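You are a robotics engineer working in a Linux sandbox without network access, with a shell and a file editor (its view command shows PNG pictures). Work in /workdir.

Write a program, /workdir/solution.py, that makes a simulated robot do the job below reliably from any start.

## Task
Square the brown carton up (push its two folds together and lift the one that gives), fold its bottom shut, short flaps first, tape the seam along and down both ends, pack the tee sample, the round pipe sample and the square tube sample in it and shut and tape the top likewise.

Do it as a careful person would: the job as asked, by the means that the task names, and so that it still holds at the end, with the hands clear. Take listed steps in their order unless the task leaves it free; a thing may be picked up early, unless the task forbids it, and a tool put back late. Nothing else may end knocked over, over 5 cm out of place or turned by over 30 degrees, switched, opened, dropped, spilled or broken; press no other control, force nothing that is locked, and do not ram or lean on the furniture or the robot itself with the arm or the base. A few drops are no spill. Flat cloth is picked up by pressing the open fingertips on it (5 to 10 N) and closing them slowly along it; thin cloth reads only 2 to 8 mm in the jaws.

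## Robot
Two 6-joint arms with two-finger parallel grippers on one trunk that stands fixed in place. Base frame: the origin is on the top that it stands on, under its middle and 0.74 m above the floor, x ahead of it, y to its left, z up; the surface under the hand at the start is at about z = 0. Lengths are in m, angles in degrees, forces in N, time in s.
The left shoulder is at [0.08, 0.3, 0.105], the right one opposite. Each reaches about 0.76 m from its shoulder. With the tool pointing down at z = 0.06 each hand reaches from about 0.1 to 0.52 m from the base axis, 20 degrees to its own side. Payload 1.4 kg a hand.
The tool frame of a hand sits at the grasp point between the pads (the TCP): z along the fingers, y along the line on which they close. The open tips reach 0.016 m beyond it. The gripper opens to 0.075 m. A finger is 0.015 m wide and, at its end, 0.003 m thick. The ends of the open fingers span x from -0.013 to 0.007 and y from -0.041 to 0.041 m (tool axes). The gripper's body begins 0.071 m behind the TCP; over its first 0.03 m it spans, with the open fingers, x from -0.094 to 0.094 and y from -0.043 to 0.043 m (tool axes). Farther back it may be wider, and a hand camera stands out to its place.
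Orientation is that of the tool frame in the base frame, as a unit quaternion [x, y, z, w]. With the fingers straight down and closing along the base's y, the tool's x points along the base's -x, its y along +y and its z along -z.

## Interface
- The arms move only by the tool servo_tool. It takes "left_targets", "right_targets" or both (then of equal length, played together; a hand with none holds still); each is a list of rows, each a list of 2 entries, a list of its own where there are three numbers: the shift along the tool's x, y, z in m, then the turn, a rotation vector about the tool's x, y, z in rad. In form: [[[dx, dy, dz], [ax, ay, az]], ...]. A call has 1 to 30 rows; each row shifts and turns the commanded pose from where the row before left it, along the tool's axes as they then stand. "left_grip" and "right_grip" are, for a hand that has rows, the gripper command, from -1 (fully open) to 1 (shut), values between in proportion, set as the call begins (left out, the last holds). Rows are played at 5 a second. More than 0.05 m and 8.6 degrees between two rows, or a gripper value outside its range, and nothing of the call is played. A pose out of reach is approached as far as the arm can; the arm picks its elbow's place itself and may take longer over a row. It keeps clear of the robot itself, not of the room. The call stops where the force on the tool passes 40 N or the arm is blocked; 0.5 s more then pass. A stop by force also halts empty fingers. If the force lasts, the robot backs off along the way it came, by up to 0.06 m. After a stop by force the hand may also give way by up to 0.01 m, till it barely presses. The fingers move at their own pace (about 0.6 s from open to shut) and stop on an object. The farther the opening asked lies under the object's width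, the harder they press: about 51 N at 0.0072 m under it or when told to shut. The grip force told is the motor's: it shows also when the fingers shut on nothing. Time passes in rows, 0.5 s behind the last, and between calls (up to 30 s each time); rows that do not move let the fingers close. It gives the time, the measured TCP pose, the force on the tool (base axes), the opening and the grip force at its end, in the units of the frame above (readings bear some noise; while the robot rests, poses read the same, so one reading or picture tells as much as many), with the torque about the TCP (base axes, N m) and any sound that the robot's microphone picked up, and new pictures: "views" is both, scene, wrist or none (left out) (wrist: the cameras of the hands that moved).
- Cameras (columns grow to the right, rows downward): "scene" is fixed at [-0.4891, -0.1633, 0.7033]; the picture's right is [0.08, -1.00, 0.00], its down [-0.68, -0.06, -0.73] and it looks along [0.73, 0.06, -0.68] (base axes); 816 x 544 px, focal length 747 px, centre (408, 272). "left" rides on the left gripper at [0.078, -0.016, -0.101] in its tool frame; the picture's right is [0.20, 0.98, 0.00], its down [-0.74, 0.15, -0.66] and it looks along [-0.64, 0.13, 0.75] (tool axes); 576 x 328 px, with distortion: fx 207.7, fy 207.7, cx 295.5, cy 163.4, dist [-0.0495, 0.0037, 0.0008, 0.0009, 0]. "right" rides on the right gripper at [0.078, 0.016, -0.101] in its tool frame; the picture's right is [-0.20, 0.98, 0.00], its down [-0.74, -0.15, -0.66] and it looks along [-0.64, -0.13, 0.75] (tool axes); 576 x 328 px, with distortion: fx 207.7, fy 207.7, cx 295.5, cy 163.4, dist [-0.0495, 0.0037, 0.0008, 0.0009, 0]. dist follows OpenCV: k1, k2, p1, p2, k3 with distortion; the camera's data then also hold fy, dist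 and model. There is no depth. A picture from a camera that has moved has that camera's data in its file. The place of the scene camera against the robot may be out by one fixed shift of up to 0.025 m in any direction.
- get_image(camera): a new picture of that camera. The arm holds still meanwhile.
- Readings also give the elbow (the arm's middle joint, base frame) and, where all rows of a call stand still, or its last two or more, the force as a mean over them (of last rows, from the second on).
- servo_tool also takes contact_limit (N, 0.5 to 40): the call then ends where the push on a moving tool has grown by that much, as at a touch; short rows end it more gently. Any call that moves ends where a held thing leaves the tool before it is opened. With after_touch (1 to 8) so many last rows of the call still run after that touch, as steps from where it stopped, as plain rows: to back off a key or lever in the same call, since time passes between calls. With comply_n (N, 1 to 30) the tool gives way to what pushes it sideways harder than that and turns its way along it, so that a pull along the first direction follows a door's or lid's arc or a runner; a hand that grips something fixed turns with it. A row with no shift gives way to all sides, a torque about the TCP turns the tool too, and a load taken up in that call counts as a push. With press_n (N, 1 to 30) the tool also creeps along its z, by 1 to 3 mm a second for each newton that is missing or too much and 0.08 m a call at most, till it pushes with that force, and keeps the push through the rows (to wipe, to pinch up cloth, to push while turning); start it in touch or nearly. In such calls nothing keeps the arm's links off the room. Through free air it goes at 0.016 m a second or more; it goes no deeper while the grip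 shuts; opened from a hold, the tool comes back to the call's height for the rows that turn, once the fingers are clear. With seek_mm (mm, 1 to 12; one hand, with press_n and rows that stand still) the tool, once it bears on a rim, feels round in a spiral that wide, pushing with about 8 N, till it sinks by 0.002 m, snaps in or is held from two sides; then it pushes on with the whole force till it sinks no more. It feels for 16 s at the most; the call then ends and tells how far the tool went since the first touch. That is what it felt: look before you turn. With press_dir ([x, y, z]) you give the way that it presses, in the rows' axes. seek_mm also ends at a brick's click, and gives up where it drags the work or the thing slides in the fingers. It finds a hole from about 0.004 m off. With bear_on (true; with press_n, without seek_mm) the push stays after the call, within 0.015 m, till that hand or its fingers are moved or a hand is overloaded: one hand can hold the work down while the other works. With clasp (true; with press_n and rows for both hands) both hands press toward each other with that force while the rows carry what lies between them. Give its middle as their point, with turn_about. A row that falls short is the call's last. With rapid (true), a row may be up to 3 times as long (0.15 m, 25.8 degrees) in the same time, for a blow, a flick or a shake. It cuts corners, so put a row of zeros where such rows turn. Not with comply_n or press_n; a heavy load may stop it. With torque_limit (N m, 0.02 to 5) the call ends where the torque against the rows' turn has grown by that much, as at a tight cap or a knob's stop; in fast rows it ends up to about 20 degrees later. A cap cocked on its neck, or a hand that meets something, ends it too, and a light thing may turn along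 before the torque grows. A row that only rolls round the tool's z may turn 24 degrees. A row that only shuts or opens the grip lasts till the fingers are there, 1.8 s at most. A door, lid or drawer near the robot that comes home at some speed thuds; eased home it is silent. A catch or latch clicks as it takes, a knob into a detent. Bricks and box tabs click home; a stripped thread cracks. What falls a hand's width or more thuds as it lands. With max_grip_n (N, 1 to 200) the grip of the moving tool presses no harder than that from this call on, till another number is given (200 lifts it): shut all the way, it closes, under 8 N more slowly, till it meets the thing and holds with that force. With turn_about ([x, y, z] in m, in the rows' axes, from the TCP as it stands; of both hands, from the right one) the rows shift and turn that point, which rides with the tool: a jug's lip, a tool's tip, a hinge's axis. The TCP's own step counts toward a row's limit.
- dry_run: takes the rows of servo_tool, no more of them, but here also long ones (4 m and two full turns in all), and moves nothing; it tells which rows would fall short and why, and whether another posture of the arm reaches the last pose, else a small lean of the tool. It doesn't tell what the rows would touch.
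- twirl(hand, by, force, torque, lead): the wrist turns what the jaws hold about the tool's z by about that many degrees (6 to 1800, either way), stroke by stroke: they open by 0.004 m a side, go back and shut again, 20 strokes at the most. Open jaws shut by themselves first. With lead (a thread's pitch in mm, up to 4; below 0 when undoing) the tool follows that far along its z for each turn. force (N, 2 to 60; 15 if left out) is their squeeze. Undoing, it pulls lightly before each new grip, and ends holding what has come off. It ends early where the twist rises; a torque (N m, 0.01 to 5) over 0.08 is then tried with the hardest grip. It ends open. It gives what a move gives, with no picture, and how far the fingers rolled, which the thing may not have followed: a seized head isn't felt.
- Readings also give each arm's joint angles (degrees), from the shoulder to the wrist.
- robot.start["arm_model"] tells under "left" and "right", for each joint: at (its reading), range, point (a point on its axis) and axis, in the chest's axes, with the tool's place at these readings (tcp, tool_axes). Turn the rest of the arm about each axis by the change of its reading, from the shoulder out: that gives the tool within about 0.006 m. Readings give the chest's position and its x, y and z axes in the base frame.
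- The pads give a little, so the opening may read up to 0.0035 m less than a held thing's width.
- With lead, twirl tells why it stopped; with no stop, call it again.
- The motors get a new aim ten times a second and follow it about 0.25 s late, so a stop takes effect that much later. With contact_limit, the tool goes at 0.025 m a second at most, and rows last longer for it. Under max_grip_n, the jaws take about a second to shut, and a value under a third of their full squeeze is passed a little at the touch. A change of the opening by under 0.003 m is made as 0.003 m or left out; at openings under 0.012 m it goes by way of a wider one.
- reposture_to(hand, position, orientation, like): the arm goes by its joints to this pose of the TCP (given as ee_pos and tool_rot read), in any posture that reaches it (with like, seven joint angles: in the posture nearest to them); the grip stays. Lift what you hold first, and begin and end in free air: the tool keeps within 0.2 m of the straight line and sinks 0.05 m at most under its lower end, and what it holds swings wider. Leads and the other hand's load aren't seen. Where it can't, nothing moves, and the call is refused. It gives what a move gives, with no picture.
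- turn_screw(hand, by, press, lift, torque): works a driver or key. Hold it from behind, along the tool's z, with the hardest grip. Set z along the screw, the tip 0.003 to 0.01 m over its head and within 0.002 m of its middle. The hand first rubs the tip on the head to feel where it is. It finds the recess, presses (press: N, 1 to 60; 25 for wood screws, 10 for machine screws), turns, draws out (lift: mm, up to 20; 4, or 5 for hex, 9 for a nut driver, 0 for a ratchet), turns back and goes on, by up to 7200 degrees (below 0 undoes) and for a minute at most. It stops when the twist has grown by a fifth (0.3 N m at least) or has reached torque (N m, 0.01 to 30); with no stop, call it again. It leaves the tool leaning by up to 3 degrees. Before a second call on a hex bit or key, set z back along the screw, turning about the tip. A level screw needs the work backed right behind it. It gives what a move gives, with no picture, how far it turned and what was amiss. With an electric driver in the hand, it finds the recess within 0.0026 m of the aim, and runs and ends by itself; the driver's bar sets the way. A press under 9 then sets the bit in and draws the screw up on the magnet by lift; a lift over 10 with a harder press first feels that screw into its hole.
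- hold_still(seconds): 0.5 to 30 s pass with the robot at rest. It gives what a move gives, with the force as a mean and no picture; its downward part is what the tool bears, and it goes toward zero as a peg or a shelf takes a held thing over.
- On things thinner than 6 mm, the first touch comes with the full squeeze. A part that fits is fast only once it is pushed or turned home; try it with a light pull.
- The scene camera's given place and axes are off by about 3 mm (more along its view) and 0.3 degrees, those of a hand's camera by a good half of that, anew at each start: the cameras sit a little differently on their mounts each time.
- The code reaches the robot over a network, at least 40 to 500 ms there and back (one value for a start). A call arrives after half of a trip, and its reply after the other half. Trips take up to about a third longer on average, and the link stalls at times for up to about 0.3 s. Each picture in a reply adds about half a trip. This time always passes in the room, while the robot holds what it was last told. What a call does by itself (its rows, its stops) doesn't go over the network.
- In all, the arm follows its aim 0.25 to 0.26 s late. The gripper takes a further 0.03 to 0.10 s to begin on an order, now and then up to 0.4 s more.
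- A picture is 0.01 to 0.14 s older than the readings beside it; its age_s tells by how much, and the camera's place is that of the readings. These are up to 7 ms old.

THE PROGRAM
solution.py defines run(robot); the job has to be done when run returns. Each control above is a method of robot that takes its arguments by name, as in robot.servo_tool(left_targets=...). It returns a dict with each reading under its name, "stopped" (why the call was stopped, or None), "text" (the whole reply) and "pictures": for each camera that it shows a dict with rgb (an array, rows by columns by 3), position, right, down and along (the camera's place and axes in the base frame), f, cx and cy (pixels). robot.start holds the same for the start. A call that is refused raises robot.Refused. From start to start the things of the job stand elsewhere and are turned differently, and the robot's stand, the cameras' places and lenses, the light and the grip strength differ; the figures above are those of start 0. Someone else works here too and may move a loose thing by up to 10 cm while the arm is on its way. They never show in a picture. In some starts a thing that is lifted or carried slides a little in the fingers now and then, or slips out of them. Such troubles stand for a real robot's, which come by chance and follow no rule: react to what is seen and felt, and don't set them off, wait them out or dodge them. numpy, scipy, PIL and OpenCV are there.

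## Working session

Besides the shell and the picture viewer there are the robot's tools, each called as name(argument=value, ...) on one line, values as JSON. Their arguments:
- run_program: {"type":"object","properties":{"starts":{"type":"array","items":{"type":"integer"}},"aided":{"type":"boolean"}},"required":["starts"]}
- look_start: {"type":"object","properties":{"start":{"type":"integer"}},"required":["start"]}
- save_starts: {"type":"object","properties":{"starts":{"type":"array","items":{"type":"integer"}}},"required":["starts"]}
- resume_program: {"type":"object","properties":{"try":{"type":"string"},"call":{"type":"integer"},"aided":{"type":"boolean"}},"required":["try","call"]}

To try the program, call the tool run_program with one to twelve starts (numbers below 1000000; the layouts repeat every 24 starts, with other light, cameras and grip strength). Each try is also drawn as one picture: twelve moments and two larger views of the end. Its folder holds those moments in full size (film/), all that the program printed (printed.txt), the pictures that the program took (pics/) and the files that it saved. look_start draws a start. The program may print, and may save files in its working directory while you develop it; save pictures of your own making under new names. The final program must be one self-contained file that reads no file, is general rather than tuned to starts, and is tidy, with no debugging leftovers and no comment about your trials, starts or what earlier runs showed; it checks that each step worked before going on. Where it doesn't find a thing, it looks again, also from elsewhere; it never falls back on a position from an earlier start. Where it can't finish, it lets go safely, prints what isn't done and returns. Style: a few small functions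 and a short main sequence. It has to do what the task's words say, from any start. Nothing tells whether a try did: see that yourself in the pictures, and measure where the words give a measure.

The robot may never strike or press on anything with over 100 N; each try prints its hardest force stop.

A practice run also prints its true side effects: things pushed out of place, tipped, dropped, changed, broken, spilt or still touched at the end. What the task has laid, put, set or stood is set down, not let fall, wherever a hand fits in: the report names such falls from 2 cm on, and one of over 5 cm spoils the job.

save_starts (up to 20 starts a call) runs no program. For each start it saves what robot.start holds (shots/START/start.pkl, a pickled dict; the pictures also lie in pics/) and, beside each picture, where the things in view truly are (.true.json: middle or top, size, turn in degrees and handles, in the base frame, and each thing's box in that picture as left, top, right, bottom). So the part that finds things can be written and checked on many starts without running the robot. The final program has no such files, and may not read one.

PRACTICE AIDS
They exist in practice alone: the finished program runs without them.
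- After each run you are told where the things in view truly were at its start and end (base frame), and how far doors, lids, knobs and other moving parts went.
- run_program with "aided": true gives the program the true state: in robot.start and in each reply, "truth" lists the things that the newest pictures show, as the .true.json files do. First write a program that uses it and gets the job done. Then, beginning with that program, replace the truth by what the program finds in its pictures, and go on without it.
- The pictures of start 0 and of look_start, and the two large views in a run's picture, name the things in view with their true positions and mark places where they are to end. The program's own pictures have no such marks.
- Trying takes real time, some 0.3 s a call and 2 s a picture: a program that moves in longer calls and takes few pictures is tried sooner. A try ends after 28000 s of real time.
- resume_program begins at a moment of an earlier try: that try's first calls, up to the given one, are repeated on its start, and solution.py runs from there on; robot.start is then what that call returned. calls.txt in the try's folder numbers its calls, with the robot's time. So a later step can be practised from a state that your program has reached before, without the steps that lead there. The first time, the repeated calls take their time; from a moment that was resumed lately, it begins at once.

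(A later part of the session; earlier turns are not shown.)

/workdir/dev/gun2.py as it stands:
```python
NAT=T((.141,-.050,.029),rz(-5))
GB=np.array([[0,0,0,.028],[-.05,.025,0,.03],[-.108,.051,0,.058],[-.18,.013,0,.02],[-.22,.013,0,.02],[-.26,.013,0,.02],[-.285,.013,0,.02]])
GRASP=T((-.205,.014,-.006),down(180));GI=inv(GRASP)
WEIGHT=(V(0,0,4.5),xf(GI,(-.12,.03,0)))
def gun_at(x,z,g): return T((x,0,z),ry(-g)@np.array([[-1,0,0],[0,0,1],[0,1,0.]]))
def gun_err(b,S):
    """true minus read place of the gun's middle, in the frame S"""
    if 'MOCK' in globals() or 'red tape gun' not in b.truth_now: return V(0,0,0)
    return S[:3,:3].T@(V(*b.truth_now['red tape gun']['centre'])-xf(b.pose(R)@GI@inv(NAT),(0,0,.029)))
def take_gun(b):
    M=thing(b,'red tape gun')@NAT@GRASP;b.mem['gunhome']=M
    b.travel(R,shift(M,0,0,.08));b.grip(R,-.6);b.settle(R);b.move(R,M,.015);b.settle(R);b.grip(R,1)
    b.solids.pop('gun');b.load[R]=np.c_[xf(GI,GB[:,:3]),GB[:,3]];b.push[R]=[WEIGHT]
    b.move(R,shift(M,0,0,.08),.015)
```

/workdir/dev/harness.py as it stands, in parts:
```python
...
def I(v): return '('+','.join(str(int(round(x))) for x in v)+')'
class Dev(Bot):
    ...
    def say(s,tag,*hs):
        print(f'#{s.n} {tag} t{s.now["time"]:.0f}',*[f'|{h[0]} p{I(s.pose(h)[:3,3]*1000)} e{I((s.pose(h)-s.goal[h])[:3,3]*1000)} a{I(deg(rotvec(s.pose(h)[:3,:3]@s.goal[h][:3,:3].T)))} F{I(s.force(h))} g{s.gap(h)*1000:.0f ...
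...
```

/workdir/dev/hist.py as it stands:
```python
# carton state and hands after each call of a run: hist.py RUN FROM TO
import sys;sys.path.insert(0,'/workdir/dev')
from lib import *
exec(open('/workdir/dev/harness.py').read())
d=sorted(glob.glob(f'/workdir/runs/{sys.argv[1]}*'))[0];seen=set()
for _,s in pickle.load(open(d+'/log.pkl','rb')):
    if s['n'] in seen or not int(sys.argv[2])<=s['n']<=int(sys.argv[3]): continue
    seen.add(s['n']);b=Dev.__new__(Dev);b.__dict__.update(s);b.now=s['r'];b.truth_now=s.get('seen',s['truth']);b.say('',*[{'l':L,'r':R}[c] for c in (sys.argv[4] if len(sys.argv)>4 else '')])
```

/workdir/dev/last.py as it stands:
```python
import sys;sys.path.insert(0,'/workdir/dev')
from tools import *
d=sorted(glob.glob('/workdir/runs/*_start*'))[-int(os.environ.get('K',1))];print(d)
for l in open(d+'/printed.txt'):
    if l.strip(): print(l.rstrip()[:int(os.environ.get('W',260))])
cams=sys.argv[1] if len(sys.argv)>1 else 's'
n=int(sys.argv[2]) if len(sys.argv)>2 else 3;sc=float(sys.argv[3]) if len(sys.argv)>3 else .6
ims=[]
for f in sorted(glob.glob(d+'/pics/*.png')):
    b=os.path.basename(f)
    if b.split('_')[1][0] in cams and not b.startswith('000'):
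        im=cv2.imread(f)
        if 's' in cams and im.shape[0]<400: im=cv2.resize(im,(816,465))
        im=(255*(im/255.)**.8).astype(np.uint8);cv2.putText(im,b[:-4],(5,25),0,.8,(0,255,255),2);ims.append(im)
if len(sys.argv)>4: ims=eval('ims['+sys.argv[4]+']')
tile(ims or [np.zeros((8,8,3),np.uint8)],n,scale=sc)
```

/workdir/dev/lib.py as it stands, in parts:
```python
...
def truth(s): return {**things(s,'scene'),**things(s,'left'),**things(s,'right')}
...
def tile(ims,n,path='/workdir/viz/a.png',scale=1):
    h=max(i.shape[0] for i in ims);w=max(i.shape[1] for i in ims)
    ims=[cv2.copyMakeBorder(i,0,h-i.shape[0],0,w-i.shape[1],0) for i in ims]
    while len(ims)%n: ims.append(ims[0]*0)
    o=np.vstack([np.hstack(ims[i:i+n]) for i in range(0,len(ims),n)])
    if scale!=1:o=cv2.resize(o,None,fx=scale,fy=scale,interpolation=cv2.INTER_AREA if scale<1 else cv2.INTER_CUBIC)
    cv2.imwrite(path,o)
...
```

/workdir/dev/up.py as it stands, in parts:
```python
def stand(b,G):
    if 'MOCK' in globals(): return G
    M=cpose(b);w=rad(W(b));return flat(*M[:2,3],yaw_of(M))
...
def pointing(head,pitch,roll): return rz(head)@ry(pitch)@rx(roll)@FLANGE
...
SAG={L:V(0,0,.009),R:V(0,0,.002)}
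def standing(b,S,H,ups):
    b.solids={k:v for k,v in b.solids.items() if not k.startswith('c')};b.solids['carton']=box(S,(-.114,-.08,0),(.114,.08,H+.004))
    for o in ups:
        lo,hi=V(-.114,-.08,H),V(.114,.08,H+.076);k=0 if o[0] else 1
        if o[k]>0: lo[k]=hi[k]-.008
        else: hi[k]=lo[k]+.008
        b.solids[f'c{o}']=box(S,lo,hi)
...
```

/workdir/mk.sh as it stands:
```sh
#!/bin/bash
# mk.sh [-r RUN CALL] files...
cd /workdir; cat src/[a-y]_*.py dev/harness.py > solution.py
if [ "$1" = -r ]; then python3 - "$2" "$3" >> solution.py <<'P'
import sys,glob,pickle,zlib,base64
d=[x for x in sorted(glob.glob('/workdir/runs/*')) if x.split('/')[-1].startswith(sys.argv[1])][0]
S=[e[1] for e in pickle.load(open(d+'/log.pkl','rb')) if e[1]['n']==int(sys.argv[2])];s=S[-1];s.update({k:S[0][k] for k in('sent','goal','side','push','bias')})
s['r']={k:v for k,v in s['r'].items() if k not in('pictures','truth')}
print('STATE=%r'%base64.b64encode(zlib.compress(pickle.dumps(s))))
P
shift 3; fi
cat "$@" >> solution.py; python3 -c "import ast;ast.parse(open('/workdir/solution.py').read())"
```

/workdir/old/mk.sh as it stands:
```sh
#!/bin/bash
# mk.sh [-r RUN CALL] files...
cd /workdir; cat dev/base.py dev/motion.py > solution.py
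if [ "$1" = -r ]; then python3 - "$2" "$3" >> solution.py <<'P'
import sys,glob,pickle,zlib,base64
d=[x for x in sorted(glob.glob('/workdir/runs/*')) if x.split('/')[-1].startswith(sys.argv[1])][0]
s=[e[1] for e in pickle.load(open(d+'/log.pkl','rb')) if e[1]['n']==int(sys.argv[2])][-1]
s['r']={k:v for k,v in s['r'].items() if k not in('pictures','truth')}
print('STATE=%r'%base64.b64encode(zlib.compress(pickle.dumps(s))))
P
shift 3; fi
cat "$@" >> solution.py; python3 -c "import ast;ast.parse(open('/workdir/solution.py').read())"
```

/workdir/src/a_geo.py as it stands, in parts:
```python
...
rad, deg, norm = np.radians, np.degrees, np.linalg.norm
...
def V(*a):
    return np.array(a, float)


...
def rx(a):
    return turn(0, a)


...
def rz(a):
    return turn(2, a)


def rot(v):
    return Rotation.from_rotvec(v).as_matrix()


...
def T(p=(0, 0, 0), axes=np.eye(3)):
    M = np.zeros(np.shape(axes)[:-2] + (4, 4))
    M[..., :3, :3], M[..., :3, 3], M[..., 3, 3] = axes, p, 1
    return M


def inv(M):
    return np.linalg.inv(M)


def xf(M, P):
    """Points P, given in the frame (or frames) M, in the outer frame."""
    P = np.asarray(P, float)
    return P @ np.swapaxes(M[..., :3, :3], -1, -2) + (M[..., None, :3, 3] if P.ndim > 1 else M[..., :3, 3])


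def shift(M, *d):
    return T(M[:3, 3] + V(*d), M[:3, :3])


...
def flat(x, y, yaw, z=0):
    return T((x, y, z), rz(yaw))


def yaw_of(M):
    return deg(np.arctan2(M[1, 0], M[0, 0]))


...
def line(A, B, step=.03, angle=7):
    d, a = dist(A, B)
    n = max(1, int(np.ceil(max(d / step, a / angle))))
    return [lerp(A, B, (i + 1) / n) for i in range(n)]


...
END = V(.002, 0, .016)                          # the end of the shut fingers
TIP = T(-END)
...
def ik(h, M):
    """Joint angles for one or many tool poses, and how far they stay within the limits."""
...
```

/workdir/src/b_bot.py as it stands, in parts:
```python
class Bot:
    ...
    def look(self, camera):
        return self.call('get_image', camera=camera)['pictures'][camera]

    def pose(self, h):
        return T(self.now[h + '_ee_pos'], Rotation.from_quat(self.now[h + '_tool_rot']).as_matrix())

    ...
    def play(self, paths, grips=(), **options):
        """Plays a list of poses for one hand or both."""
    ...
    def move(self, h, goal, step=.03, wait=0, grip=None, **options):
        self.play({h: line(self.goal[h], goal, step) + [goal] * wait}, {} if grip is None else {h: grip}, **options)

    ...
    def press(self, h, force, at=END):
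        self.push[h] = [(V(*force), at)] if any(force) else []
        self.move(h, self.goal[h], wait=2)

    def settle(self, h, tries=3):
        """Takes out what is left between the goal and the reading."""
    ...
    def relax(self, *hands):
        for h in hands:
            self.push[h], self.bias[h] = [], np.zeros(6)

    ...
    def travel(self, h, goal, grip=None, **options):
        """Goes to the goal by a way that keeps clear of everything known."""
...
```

View /workdir/viz/a.png

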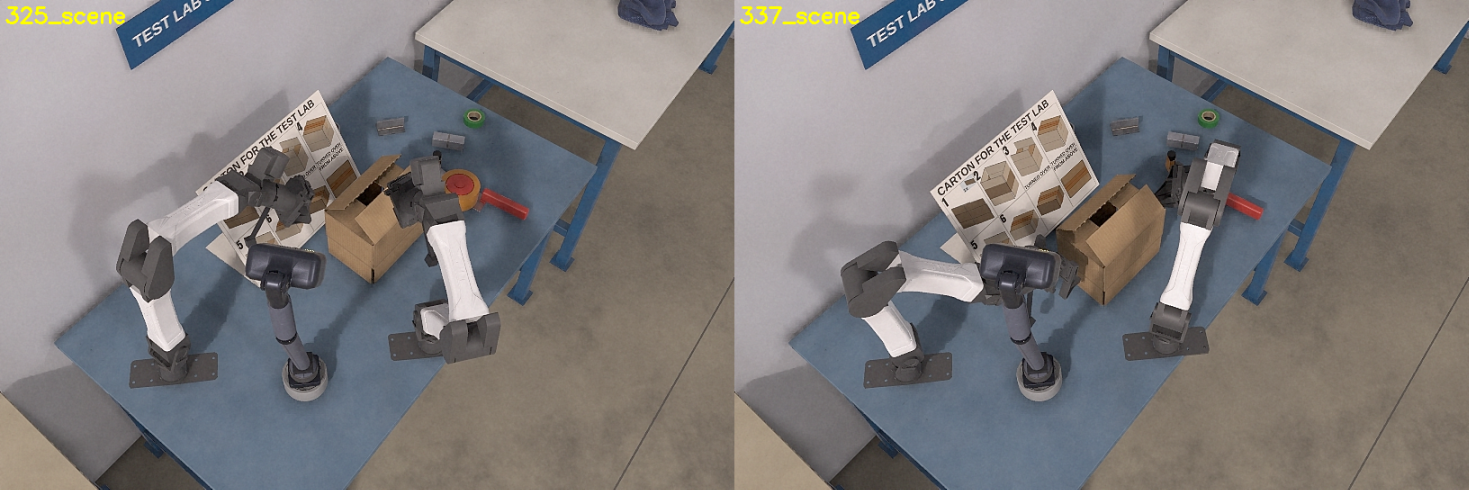

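```bash
cd /workdir
cat > dev/p28.py <<'E'
def job(b):
    H=.177
    b.look('scene');S=stand(b,flat(.308,-.198,-48));standing(b,S,H,[]);Q=S@T((0,0,H+.0025),rz(180));t=Q[:3,0]
    corr=V(0,0,0)
    def g(x,z,a): M=shift(Q@gun_at(x,z,a)@GRASP,*corr);return T(M[:3,3],rot(Q[:3,0]*rad(SG))@M[:3,:3])
    SG=-4
    b.travel(R,g(-.16,-.04,96));b.settle(R);b.look('scene');b.say('gun',R,L);e=gun_err(b,Q);print(e,b.truth['red tape gun']['tilt'],b.pose(R)[:3,2])
    mid=xf(Q@gun_at(-.16,-.04,96)@inv(NAT),(0,0,.029));d=mid-V(*b.truth['red tape gun']['centre'])
    if 'MOCK' not in globals(): corr=d;print('corr',Q[:3,:3].T@d)
    b.move(R,g(-.16,-.04,96));b.settle(R)
    RO=GI[:3,3]
    def go(x,z,a,F,tag,**kw):
        b.push[R]=[WEIGHT,(t*F[0]-Z*F[1],RO)];b.play({R:line(b.goal[R],g(x,z,a),.006,3)},**kw);b.say(tag,R)
    go(-.128,-.04,96,(0,0),'near');go(-.1265,-.04,96,(6,0),'press',views='scene')
    go(-.1265,-.02,96,(6,0),'up');go(-.1265,0,94,(6,1),'up',views='scene')
    go(-.123,.009,92,(5,5),'corner');go(-.114,.0125,88,(1,8),'corner')
    go(-.08,.0125,82,(1,10),'top');go(-.04,.0125,76,(1,10),'top',views='both')
E
./mk.sh -r 056 292 dev/up.py dev/gun2.py dev/p28.py && python3 dev/mock.py 12
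```

```text
[0. 0. 0.] 0 [0.752  0.6565 0.0584]
END call 310
```

resume_program(try="056_start12", call=292, aided=true)

```text
start 12: the program ran to its end; ended at 558 s after 17 calls; force stops 0; side effects: lab carton left is still touched; lab carton back bottom is still touched; lab carton front bottom is still touched; lab tape gun is still touched; picture: runs/057_start12/film.png
truly, at the start (base frame, m): tee sample middle [0.763, -0.298, 0.018], turned 95.0 degrees; brown carton inside top [0.145, -0.155, 0.079], turned -72.0 degrees; round pipe sample middle [0.749, -0.124, 0.019], turned 77.0 degrees; square tube sample middle [0.68, -0.454, 0.015], turned -110.0 degrees; brown carton back top flap middle [0.318, -0.257, 0.011], turned to 0.0 degrees (shut 90.0, open 0.0); brown carton back wall middle [0.233, -0.284, 0.011], turned to 178.0 degrees (shut 90.0, open 0.0); red tape gun middle [0.471, -0.48, 0.029], turned 50.0 degrees; leaflet middle [0.466, 0.017, 0.133], turned -43.0 degrees; brown carton front top flap middle [0.273, -0.114, 0.002], turned to 0.0 degrees (shut 90.0, open 0.0); brown carton back bottom flap middle [0.149, -0.311, 0.011], turned to 0.0 degrees (shut 90.0, open 0.0); brown carton left top flap middle [0.258, -0.082, 0.008], turned to 0.0 degrees (shut 90.0, open 0.0); brown carton left wall middle [0.177, -0.108, 0.008], turned to 2.0 degrees (shut 90.0, open 0.0); brown carton front bottom flap middle [0.103, -0.168, 0.002], turned to 0.0 degrees (shut 90.0, open 0.0); brown carton left bottom flap middle [0.096, -0.133, 0.008], turned to 0.0 degrees (shut 90.0, open 0.0)
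truly, at the end (base frame, m): brown carton middle [0.173, -0.164, 0.126], turned -57.0 degrees; tee sample middle [0.763, -0.298, 0.018], turned 95.0 degrees; brown carton inside top [0.238, -0.123, 0.171], turned -57.0 degrees; round pipe sample middle [0.749, -0.124, 0.019], turned 77.0 degrees; square tube sample middle [0.68, -0.454, 0.015], turned -110.0 degrees; brown carton back bottom flap middle [0.274, -0.107, 0.177], turned to 90.3 degrees (shut 90.0, open 0.0); brown carton front bottom flap middle [0.205, -0.143, 0.177], turned to 90.3 degrees (shut 90.0, open 0.0); brown carton left bottom flap middle [0.198, -0.064, 0.173], turned to 90.0 degrees (shut 90.0, open 0.0); brown carton right bottom flap middle [0.28, -0.187, 0.173], turned to 90.0 degrees (shut 90.0, open 0.0); red tape gun middle [0.328, -0.248, 0.279], turned -98.0 degrees; brown carton back wall middle [0.306, -0.087, 0.126], turned to 92.6 degrees (shut 90.0, open 0.0); brown carton left wall middle [0.179, -0.031, 0.126], turned to 87.4 degrees (shut 90.0, open 0.0); brown carton back top flap middle [0.305, -0.087, 0.038], turned to 0.8 degrees (shut 90.0, open 0.0); brown carton front top flap middle [0.174, -0.164, 0.038], turned to 1.0 degrees (shut 90.0, open 0.0); brown carton left top flap middle [0.179, -0.032, 0.042], turned to 0.7 degrees (shut 90.0, open 0.0); leaflet middle [0.475, 0.018, 0.133], turned -45.0 degrees
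truly, parts that move: brown carton back top flap turns from 90 (shut) to 0 (open) degrees: 0 at the start, -0.7 to 0.8 on the way, 0.8 at the end; brown carton back wall turns from 90 (shut) to 0 (open) degrees: 178 at the start, 91.9 to 178 on the way, 92.6 at the end; brown carton front top flap turns from 90 (shut) to 0 (open) degrees: 0 at the start, 0 to 4.5 on the way, 1 at the end; brown carton back bottom flap turns from 90 (shut) to 0 (open) degrees: 0 at the start, 0 to 90.3 on the way, 90.3 at the end; brown carton left top flap turns from 90 (shut) to 0 (open) degrees: 0 at the start, 0 to 1 on the way, 0.7 at the end; brown carton left wall turns from 90 (shut) to 0 (open) degrees: 2 at the start, 2 to 88.1 on the way, 87.4 at the end; brown carton front bottom flap turns from 90 (shut) to 0 (open) degrees: 0 at the start, 0 to 90.3 on the way, 90.3 at the end; brown carton left bottom flap turns from 90 (shut) to 0 (open) degrees: 0 at the start, 0 to 90.3 on the way, 90 at the end
```

```bash
cd /workdir && cat > dev/crop.py <<'E'
# crop.py x0 y0 x1 y1 ncols scale [slice]: crops of the last run's scene pictures
import sys;sys.path.insert(0,'/workdir/dev')
from lib import *
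d=sorted(glob.glob('/workdir/runs/*_start*'))[-int(os.environ.get('K',1))];x0,y0,x1,y1,n=map(int,sys.argv[1:6]);ims=[]
for f in sorted(glob.glob(d+'/pics/*scene.png')):
    if '/000' in f: continue
    im=(255*(cv2.imread(f)[y0:y1,x0:x1]/255.)**.8).astype(np.uint8);cv2.putText(im,os.path.basename(f)[:3],(3,14),0,.45,(0,255,255),1);ims.append(im)
if len(sys.argv)>7: ims=eval('ims['+sys.argv[7]+']')
tile(ims,n,scale=float(sys.argv[6]))
E
W=260 python3 dev/last.py s 2 .9 -2: | sed 's/ T[-0-9?/]* / /'; python3 dev/crop.py 300 90 600 370 3 1.7 -3:
```

```text
/workdir/runs/057_start12
#298 gun t541 |r p(444,-338,342) e(0,1,0) a(0,0,0) F(0,-2,-7) g22 |l p(237,-124,198) e(-3,1,-8) a(1,1,-1) F(0,0,15) g34 W87.4 B90/90/90/90 C(308,-198,126)(-48,0,-90)
[-0.0041 -0.0038 -0.0011] 91 [0.7388 0.6703 0.0701]
corr [0.0034 0.0086 0.0016]
#302 near t546 |r p(418,-324,348) e(3,-5,4) a(-2,-2,-1) F(5,-7,0) g22 W87.4 B90/90/90/90 C(308,-198,126)(-48,0,-90)
   >>#303 ['heard: rip']
#303 press t547 |r p(414,-320,342) e(1,-3,-1) a(0,0,-1) F(8,-8,0) g22 W87.4 B90/90/90/90 C(301,-191,134)(-48,-4,-90)
#304 up t548 |r p(413,-318,357) e(0,-1,-6) a(1,2,-1) F(2,-5,-8) g22 W87.4 B90/90/90/90 C(297,-186,138)(-48,-7,-90)
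   >>#305 ['heard: rip']
#305 up t550 |r p(408,-312,376) e(0,0,-8) a(2,3,0) F(4,-7,-8) g22 W87.4 B90/90/90/90 C(294,-182,141)(-48,-9,-90)
#306 corner t551 |r p(404,-307,378) e(3,-3,-16) a(1,3,0) F(4,-7,-8) g22 W87.4 B90/90/90/90 C(295,-183,140)(-48,-8,-90)
#307 corner t552 |r p(396,-298,379) e(10,-11,-20) a(-1,1,-2) F(7,-7,1) g22 W87.4 B90/90/90/90 C(300,-190,135)(-48,-5,-90)
   >>#308 ['heard: rip']
#308 top t555 |r p(366,-265,379) e(18,-19,-20) a(-4,-1,-5) F(7,-9,3) g22 W87.4 B90/90/90/90 C(293,-182,141)(-48,-9,-90)
   >>#309 ['heard: rip']
#309 top t558 |r p(318,-212,340) e(11,-12,-56) a(-2,10,-3) F(5,-7,0) g22 W87.4 B90/90/90/90 C(239,-125,126)(-57,0,-90)
END call 309
```

View /workdir/viz/a.png

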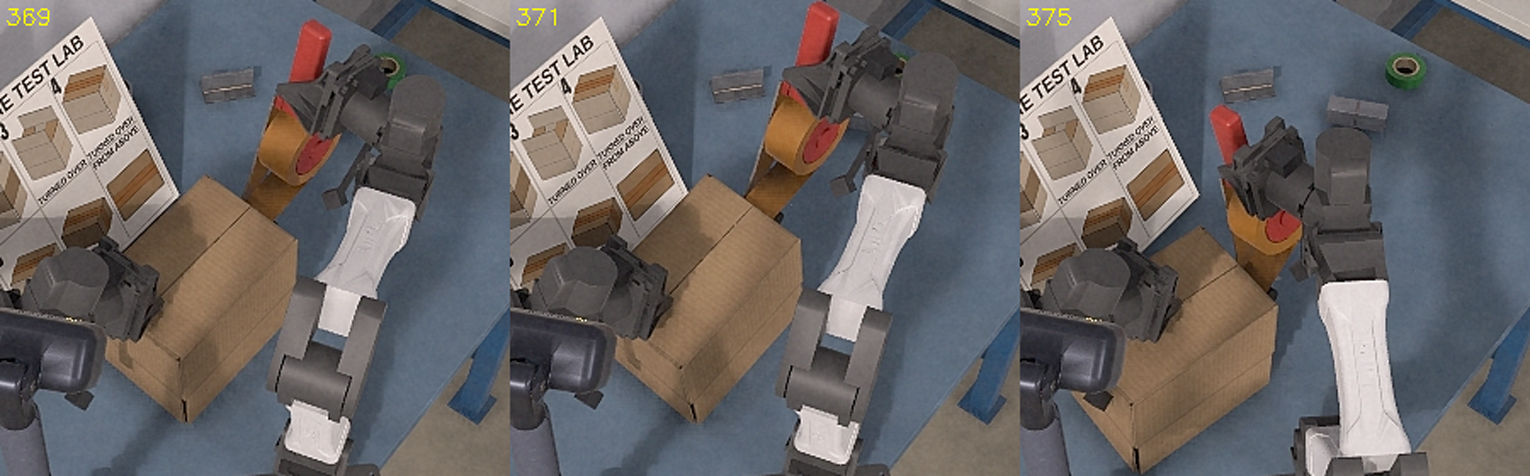

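```bash
cd /workdir
python3 dev/hist.py 057 302 309 l | sed 's/ T[-0-9?/]* / /'; python3 - <<'E'
import sys;sys.path.insert(0,'dev')
from lib import *
f=sorted(glob.glob('runs/057_start12/film/*'));print(f[-4:])
E
```

```text
#302  t546 |l p(237,-124,198) e(-3,1,-8) a(1,1,-1) F(-1,1,15) g34 W87.4 B90/90/90/90 C(308,-198,126)(-48,0,-90)
#303  t547 |l p(237,-126,200) e(-3,0,-6) a(1,0,-1) F(0,1,15) g34 W87.4 B90/90/90/90 C(301,-191,134)(-48,-4,-90)
#304  t548 |l p(237,-125,201) e(-3,0,-5) a(0,0,0) F(-1,3,14) g34 W87.4 B90/90/90/90 C(297,-186,138)(-48,-7,-90)
#305  t550 |l p(237,-125,202) e(-3,0,-5) a(0,0,-1) F(0,3,15) g34 W87.4 B90/90/90/90 C(294,-182,141)(-48,-9,-90)
#306  t551 |l p(237,-125,201) e(-3,1,-6) a(1,0,-1) F(-1,3,13) g34 W87.4 B90/90/90/90 C(295,-183,140)(-48,-8,-90)
#307  t552 |l p(237,-125,200) e(-3,1,-7) a(1,0,-1) F(-2,3,14) g34 W87.4 B90/90/90/90 C(300,-190,135)(-48,-5,-90)
#308  t555 |l p(238,-125,201) e(-3,0,-5) a(1,0,0) F(-1,2,15) g34 W87.4 B90/90/90/90 C(293,-182,141)(-48,-9,-90)
#309  t558 |l p(238,-124,198) e(-2,2,-8) a(1,1,0) F(-2,3,13) g34 W87.4 B90/90/90/90 C(239,-125,126)(-57,0,-90)
['runs/057_start12/film/08_550s.png', 'runs/057_start12/film/09_558s.png', 'runs/057_start12/film/10_558s.png', 'runs/057_start12/film/11_558s.png']
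```

```bash
cd /workdir
cat > dev/p29.py <<'E'
def job(b):
    H=.177
    b.look('scene');S=stand(b,flat(.308,-.198,-48));standing(b,S,H+.045,[]);y=yaw_of(S);Q=S@T((0,0,H+.0025),rz(180));t=Q[:3,0]
    corr=Q[:3,:3]@V(.003,.008,.002);SG=-4
    def g(x,z,a): M=shift(Q@gun_at(x,z,a)@GRASP,*corr);return T(M[:3,3],rot(t*rad(SG))@M[:3,:3])
    lt=lambda x,yy,z,A:T(xf(S,(x,yy,H+.0025+z))+SAG[L]+Z*.002,A)@TIP
    A1=pointing(y,45,0);A2=pointing(y-33,45,0)
    print([I(ik(L,M)[0]) for M in(lt(-.005,0,.07,A1),lt(-.005,0,0,A1),lt(-.025,.058,.03,A2))])
    b.relax(L);b.move(L,lt(-.085,0,.07,pointing(y,30,0)));b.move(L,lt(-.01,0,.065,pointing(y,36,0)),grip=-.9);b.settle(L);b.move(L,lt(-.005,0,.04,pointing(y,40,0)),.01)
    for z,F,gr in((.025,4,-.6),(.01,10,-.3),(0,15,-.1),(0,19,-.1)):
        b.push[L]=[(V(0,0,-F),END)];b.play({L:line(b.goal[L],lt(-.005,0,z,A1),.004)},{L:gr})
    b.say('hold',L);standing(b,S,H,[])
    b.travel(R,g(-.16,-.05,96));b.settle(R);RO=GI[:3,3]
    def go(x,z,a,F,tag,steer=0,**kw):
        b.push[R]=[WEIGHT,(t*F[0]-Z*F[1],RO)];(b.steer if steer else b.play)({R:line(b.goal[R],g(x,z,a),.006,3)},**kw)
        N=inv(Q)@shift(b.pose(R),*-corr);N=T(N[:3,3],rx(-SG)@N[:3,:3])@GI;b.say(tag+' ro'+I(N[:3,3]*1000),R)
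    go(-.13,-.05,96,(0,0),'near');go(-.1265,-.05,96,(4,0),'press')
    go(-.1265,-.02,96,(4,-2),'up');go(-.1265,0,94,(4,-2),'up');go(-.122,.016,92,(3,-2),'up',views='scene')
    go(-.095,.016,90,(3,0),'over');go(-.085,.0125,88,(3,12),'top',views='scene')
    b.relax(L);b.play({L:line(b.goal[L],lt(-.01,0,.025,A1),.01)+line(lt(-.01,0,.025,A1),lt(-.025,.058,.025,A2))},{L:1});b.say('free',L);b.settle(L)
    b.move(L,lt(-.025,.058,0,A2),.008);b.press(L,(0,0,-17));b.say('side',L)
    go(-.03,.0125,76,(3,11),'top');go(.03,.0125,64,(3,11),'top',views='scene');go(.095,.0125,45,(3,9),'top')
    go(.114,.0125,42,(3,5),'edge');go(.124,.008,40,(0,4),'corner');go(.1265,-.005,40,(-4,3),'down');go(.1265,-.055,40,(-4,3),'down',views='scene')
    go(.1265,-.055,62,(-4,2),'tilt');go(.131,-.058,75,(-4,2),'tilt');go(.134,-.062,86,(-4,3),'tilt',views='scene');go(.136,-.08,88,(-3,4),'pull');go(.17,-.08,88,(0,0),'off',views='scene')
E
./mk.sh -r 056 289 dev/up.py dev/gun2.py dev/p29.py && python3 dev/mock.py 12; python3 dev/hist.py 056 288 289 l
```

```text
['(-67,46,14,76,-13,-14)', '(-67,35,49,52,-13,-14)', '(-53,30,49,59,19,21)']
END call 329
#288  t526 |l p(239,-128,284) e(-1,-2,1) a(0,0,0) F(1,-4,5) g75 W87.4 B90/90/52/50 T1/0/1/0 C(307,-199,127)(-48,0,-90)
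#289  t527 |l p(238,-128,240) e(-2,-3,-1) a(0,0,0) F(1,-6,4) g75 W87.4 B90/90/53/50 T1/0/1/0 C(307,-199,127)(-47,0,-90)
```

resume_program(try="056_start12", call=289, aided=true)

```text
start 12: the program ran to its end; ended at 597 s after 40 calls; force stops 0; side effects: lab carton back bottom is still touched; lab tape gun is still touched; lab tape gun does not stay where it was left; picture: runs/058_start12/film.png
truly, at the start (base frame, m): tee sample middle [0.763, -0.298, 0.018], turned 95.0 degrees; brown carton inside top [0.145, -0.155, 0.079], turned -72.0 degrees; round pipe sample middle [0.749, -0.124, 0.019], turned 77.0 degrees; square tube sample middle [0.68, -0.454, 0.015], turned -110.0 degrees; brown carton back top flap middle [0.318, -0.257, 0.011], turned to 0.0 degrees (shut 90.0, open 0.0); brown carton back wall middle [0.233, -0.284, 0.011], turned to 178.0 degrees (shut 90.0, open 0.0); red tape gun middle [0.471, -0.48, 0.029], turned 50.0 degrees; leaflet middle [0.466, 0.017, 0.133], turned -43.0 degrees; brown carton front top flap middle [0.273, -0.114, 0.002], turned to 0.0 degrees (shut 90.0, open 0.0); brown carton back bottom flap middle [0.149, -0.311, 0.011], turned to 0.0 degrees (shut 90.0, open 0.0); brown carton left top flap middle [0.258, -0.082, 0.008], turned to 0.0 degrees (shut 90.0, open 0.0); brown carton left wall middle [0.177, -0.108, 0.008], turned to 2.0 degrees (shut 90.0, open 0.0); brown carton front bottom flap middle [0.103, -0.168, 0.002], turned to 0.0 degrees (shut 90.0, open 0.0); brown carton left bottom flap middle [0.096, -0.133, 0.008], turned to 0.0 degrees (shut 90.0, open 0.0)
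truly, at the end (base frame, m): brown carton middle [0.25, -0.246, 0.127], turned -48.0 degrees; tee sample middle [0.763, -0.298, 0.018], turned 95.0 degrees; brown carton inside top [0.307, -0.195, 0.171], turned -48.0 degrees; round pipe sample middle [0.749, -0.124, 0.019], turned 77.0 degrees; square tube sample middle [0.68, -0.454, 0.015], turned -110.0 degrees; brown carton back bottom flap middle [0.34, -0.173, 0.177], turned to 90.3 degrees (shut 90.0, open 0.0); red tape gun middle [0.202, -0.099, 0.264], turned -90.0 degrees; brown carton left bottom flap middle [0.259, -0.143, 0.173], turned to 90.1 degrees (shut 90.0, open 0.0); brown carton back wall middle [0.368, -0.148, 0.126], turned to 92.5 degrees (shut 90.0, open 0.0); brown carton front bottom flap middle [0.278, -0.221, 0.177], turned to 90.3 degrees (shut 90.0, open 0.0); brown carton left wall middle [0.234, -0.114, 0.126], turned to 87.5 degrees (shut 90.0, open 0.0); brown carton right bottom flap middle [0.36, -0.251, 0.173], turned to 90.3 degrees (shut 90.0, open 0.0); brown carton back top flap middle [0.368, -0.148, 0.038], turned to 0.8 degrees (shut 90.0, open 0.0); brown carton left top flap middle [0.235, -0.114, 0.042], turned to 0.9 degrees (shut 90.0, open 0.0); brown carton front top flap middle [0.251, -0.246, 0.038], turned to 1.0 degrees (shut 90.0, open 0.0); leaflet middle [0.475, 0.018, 0.133], turned -45.0 degrees
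truly, parts that move: brown carton back top flap turns from 90 (shut) to 0 (open) degrees: 0 at the start, -1.1 to 0.8 on the way, 0.8 at the end; brown carton back wall turns from 90 (shut) to 0 (open) degrees: 178 at the start, 91.9 to 178 on the way, 92.5 at the end; brown carton front top flap turns from 90 (shut) to 0 (open) degrees: 0 at the start, 0 to 4.5 on the way, 1 at the end; brown carton back bottom flap turns from 90 (shut) to 0 (open) degrees: 0 at the start, 0 to 90.4 on the way, 90.3 at the end; brown carton left top flap turns from 90 (shut) to 0 (open) degrees: 0 at the start, 0 to 1 on the way, 0.9 at the end; brown carton left wall turns from 90 (shut) to 0 (open) degrees: 2 at the start, 2 to 88.1 on the way, 87.5 at the end; brown carton front bottom flap turns from 90 (shut) to 0 (open) degrees: 0 at the start, 0 to 90.4 on the way, 90.3 at the end; brown carton left bottom flap turns from 90 (shut) to 0 (open) degrees: 0 at the start, 0 to 90.6 on the way, 90.1 at the end
```

```bash
cd /workdir && W=260 python3 dev/last.py s 2 .9 -2: | sed 's/ T[-0-9?/]* / /'; python3 dev/crop.py 250 90 570 370 3 1.7 -6:
```

```text
/workdir/runs/058_start12
['(-67,46,14,77,-14,-14)', '(-67,35,49,53,-14,-14)', '(-53,30,49,59,19,20)']
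#300 hold t538 |l p(296,-185,198) e(-1,4,-5) a(1,1,0) F(1,-2,20) g42 W87.4 B90/90/90/90 C(308,-198,126)(-48,0,-90)
#305 near ro(-144,-2,-45) t549 |r p(418,-324,340) e(2,-4,6) a(-1,-2,-1) F(5,-7,-1) g22 W87.4 B90/90/90/90 C(308,-198,126)(-48,0,-90)
   >>#306 ['heard: rip']
#306 press ro(-141,-1,-47) t550 |r p(416,-324,338) e(3,-6,4) a(-1,-2,-2) F(8,-7,1) g22 W87.4 B90/90/90/90 C(308,-198,126)(-48,0,-90)
   >>#307 ['heard: rip']
#307 up ro(-141,-2,-17) t552 |r p(415,-322,368) e(2,-4,4) a(-1,-2,-1) F(1,-6,-10) g22 W87.4 B90/90/90/90 C(309,-198,126)(-48,0,-90)
   >>#308 ['heard: rip']
#308 up ro(-86,5,1) t553 |r p(398,-300,381) e(-10,12,-4) a(4,6,3) F(0,-1,-10) g22 W87.4 B90/90/90/90 C(308,-198,126)(-48,0,-90)
#309 up ro(-89,4,17) t555 |r p(390,-293,400) e(-11,11,-1) a(3,4,3) F(-2,-3,-10) g22 W87.4 B90/90/90/90 C(309,-198,126)(-48,0,-90)
#310 over ro(-57,6,15) t557 |r p(365,-266,398) e(-12,12,-4) a(4,5,3) F(2,-5,0) g22 W87.4 B90/90/90/90 C(309,-198,126)(-48,0,-90)
   >>#311 ['heard: snap, rip']
#311 top ro(-28,12,-2) t558 |r p(355,-256,379) e(-11,11,-21) a(7,10,3) F(1,-5,8) g22 W87.4 B90/90/90/90 C(309,-198,126)(-48,0,-90)
#312 free t561 |l p(340,-132,222) e(8,0,-6) a(1,0,3) F(-4,5,-6) g0 W87.4 B91/91/90/90 C(307,-199,126)(-48,0,-90)
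#317 side t566 |l p(328,-128,199) e(-3,4,-4) a(0,1,0) F(4,-5,17) g0 W87.4 B90/91/90/90 C(307,-199,126)(-48,0,-90)
   >>#318 ['heard: rip, rip']
#318 top ro(10,2,7) t570 |r p(286,-183,394) e(-13,11,-2) a(4,4,3) F(2,-5,12) g22 W87.4 B90/91/90/90 C(308,-198,126)(-48,0,-90)
   >>#319 ['heard: rip, rip']
#319 top ro(66,-12,14) t574 |r p(222,-110,393) e(-9,9,9) a(6,2,4) F(3,-4,8) g22 W87.4 B90/91/90/90 C(308,-198,126)(-48,0,-90)
   >>#320 ['heard: rip, rip']
#320 top ro(150,-7,-24) t579 |r p(138,-16,339) e(-10,13,-10) a(10,8,3) F(4,0,0) g22 W87.4 B90/90/90/90 C(308,-198,126)(-48,0,-90)
#321 edge ro(156,-9,-18) t580 |r p(121,3,333) e(-9,12,-8) a(8,6,3) F(4,-4,-8) g22 W87.4 B90/90/90/90 C(308,-198,126)(-48,0,-90)
#322 corner ro(139,-1,-11) t582 |r p(121,3,327) e(1,1,-5) a(4,4,0) F(3,0,-1) g22 W87.4 B90/90/90/90 C(309,-197,126)(-48,0,-90)
#323 down ro(122,7,-13) t583 |r p(124,-3,316) e(6,-7,-3) a(1,2,-2) F(2,3,0) g22 W87.4 B90/90/90/90 C(309,-197,126)(-48,0,-90)
#324 down ro(122,8,-62) t586 |r p(124,-2,265) e(6,-6,-4) a(1,1,-2) F(1,1,1) g22 W87.4 B90/90/90/90 C(309,-197,126)(-48,0,-90)
   >>#325 ['heard: snap']
#325 tilt ro(129,-2,-55) t589 |r p(161,-43,315) e(0,0,1) a(1,0,0) F(-8,3,-6) g22 W87.5 B90/90/90/90 C(309,-197,126)(-48,0,-90)
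#326 tilt ro(140,-9,-43) t591 |r p(187,-75,341) e(-1,-2,16) a(4,-1,1) F(-8,4,-3) g22 W87.5 B90/90/90/90 C(309,-197,126)(-48,0,-90)
#327 tilt ro(142,-16,-34) t593 |r p(212,-104,353) e(-1,-4,28) a(6,-2,-1) F(-6,7,-1) g22 W87.5 B90/90/90/90 C(309,-197,126)(-48,0,-90)
#328 pull ro(151,-24,-35) t594 |r p(212,-108,350) e(-4,-4,43) a(9,-3,0) F(-7,4,10) g22 W87.5 B90/90/90/90 C(309,-197,126)(-48,0,-90)
#329 off ro(195,-15,-55) t596 |r p(188,-74,331) e(-6,4,24) a(7,0,2) F(2,-1,2) g22 W87.5 B90/90/90/90 C(309,-197,126)(-48,0,-90)
END call 329
```

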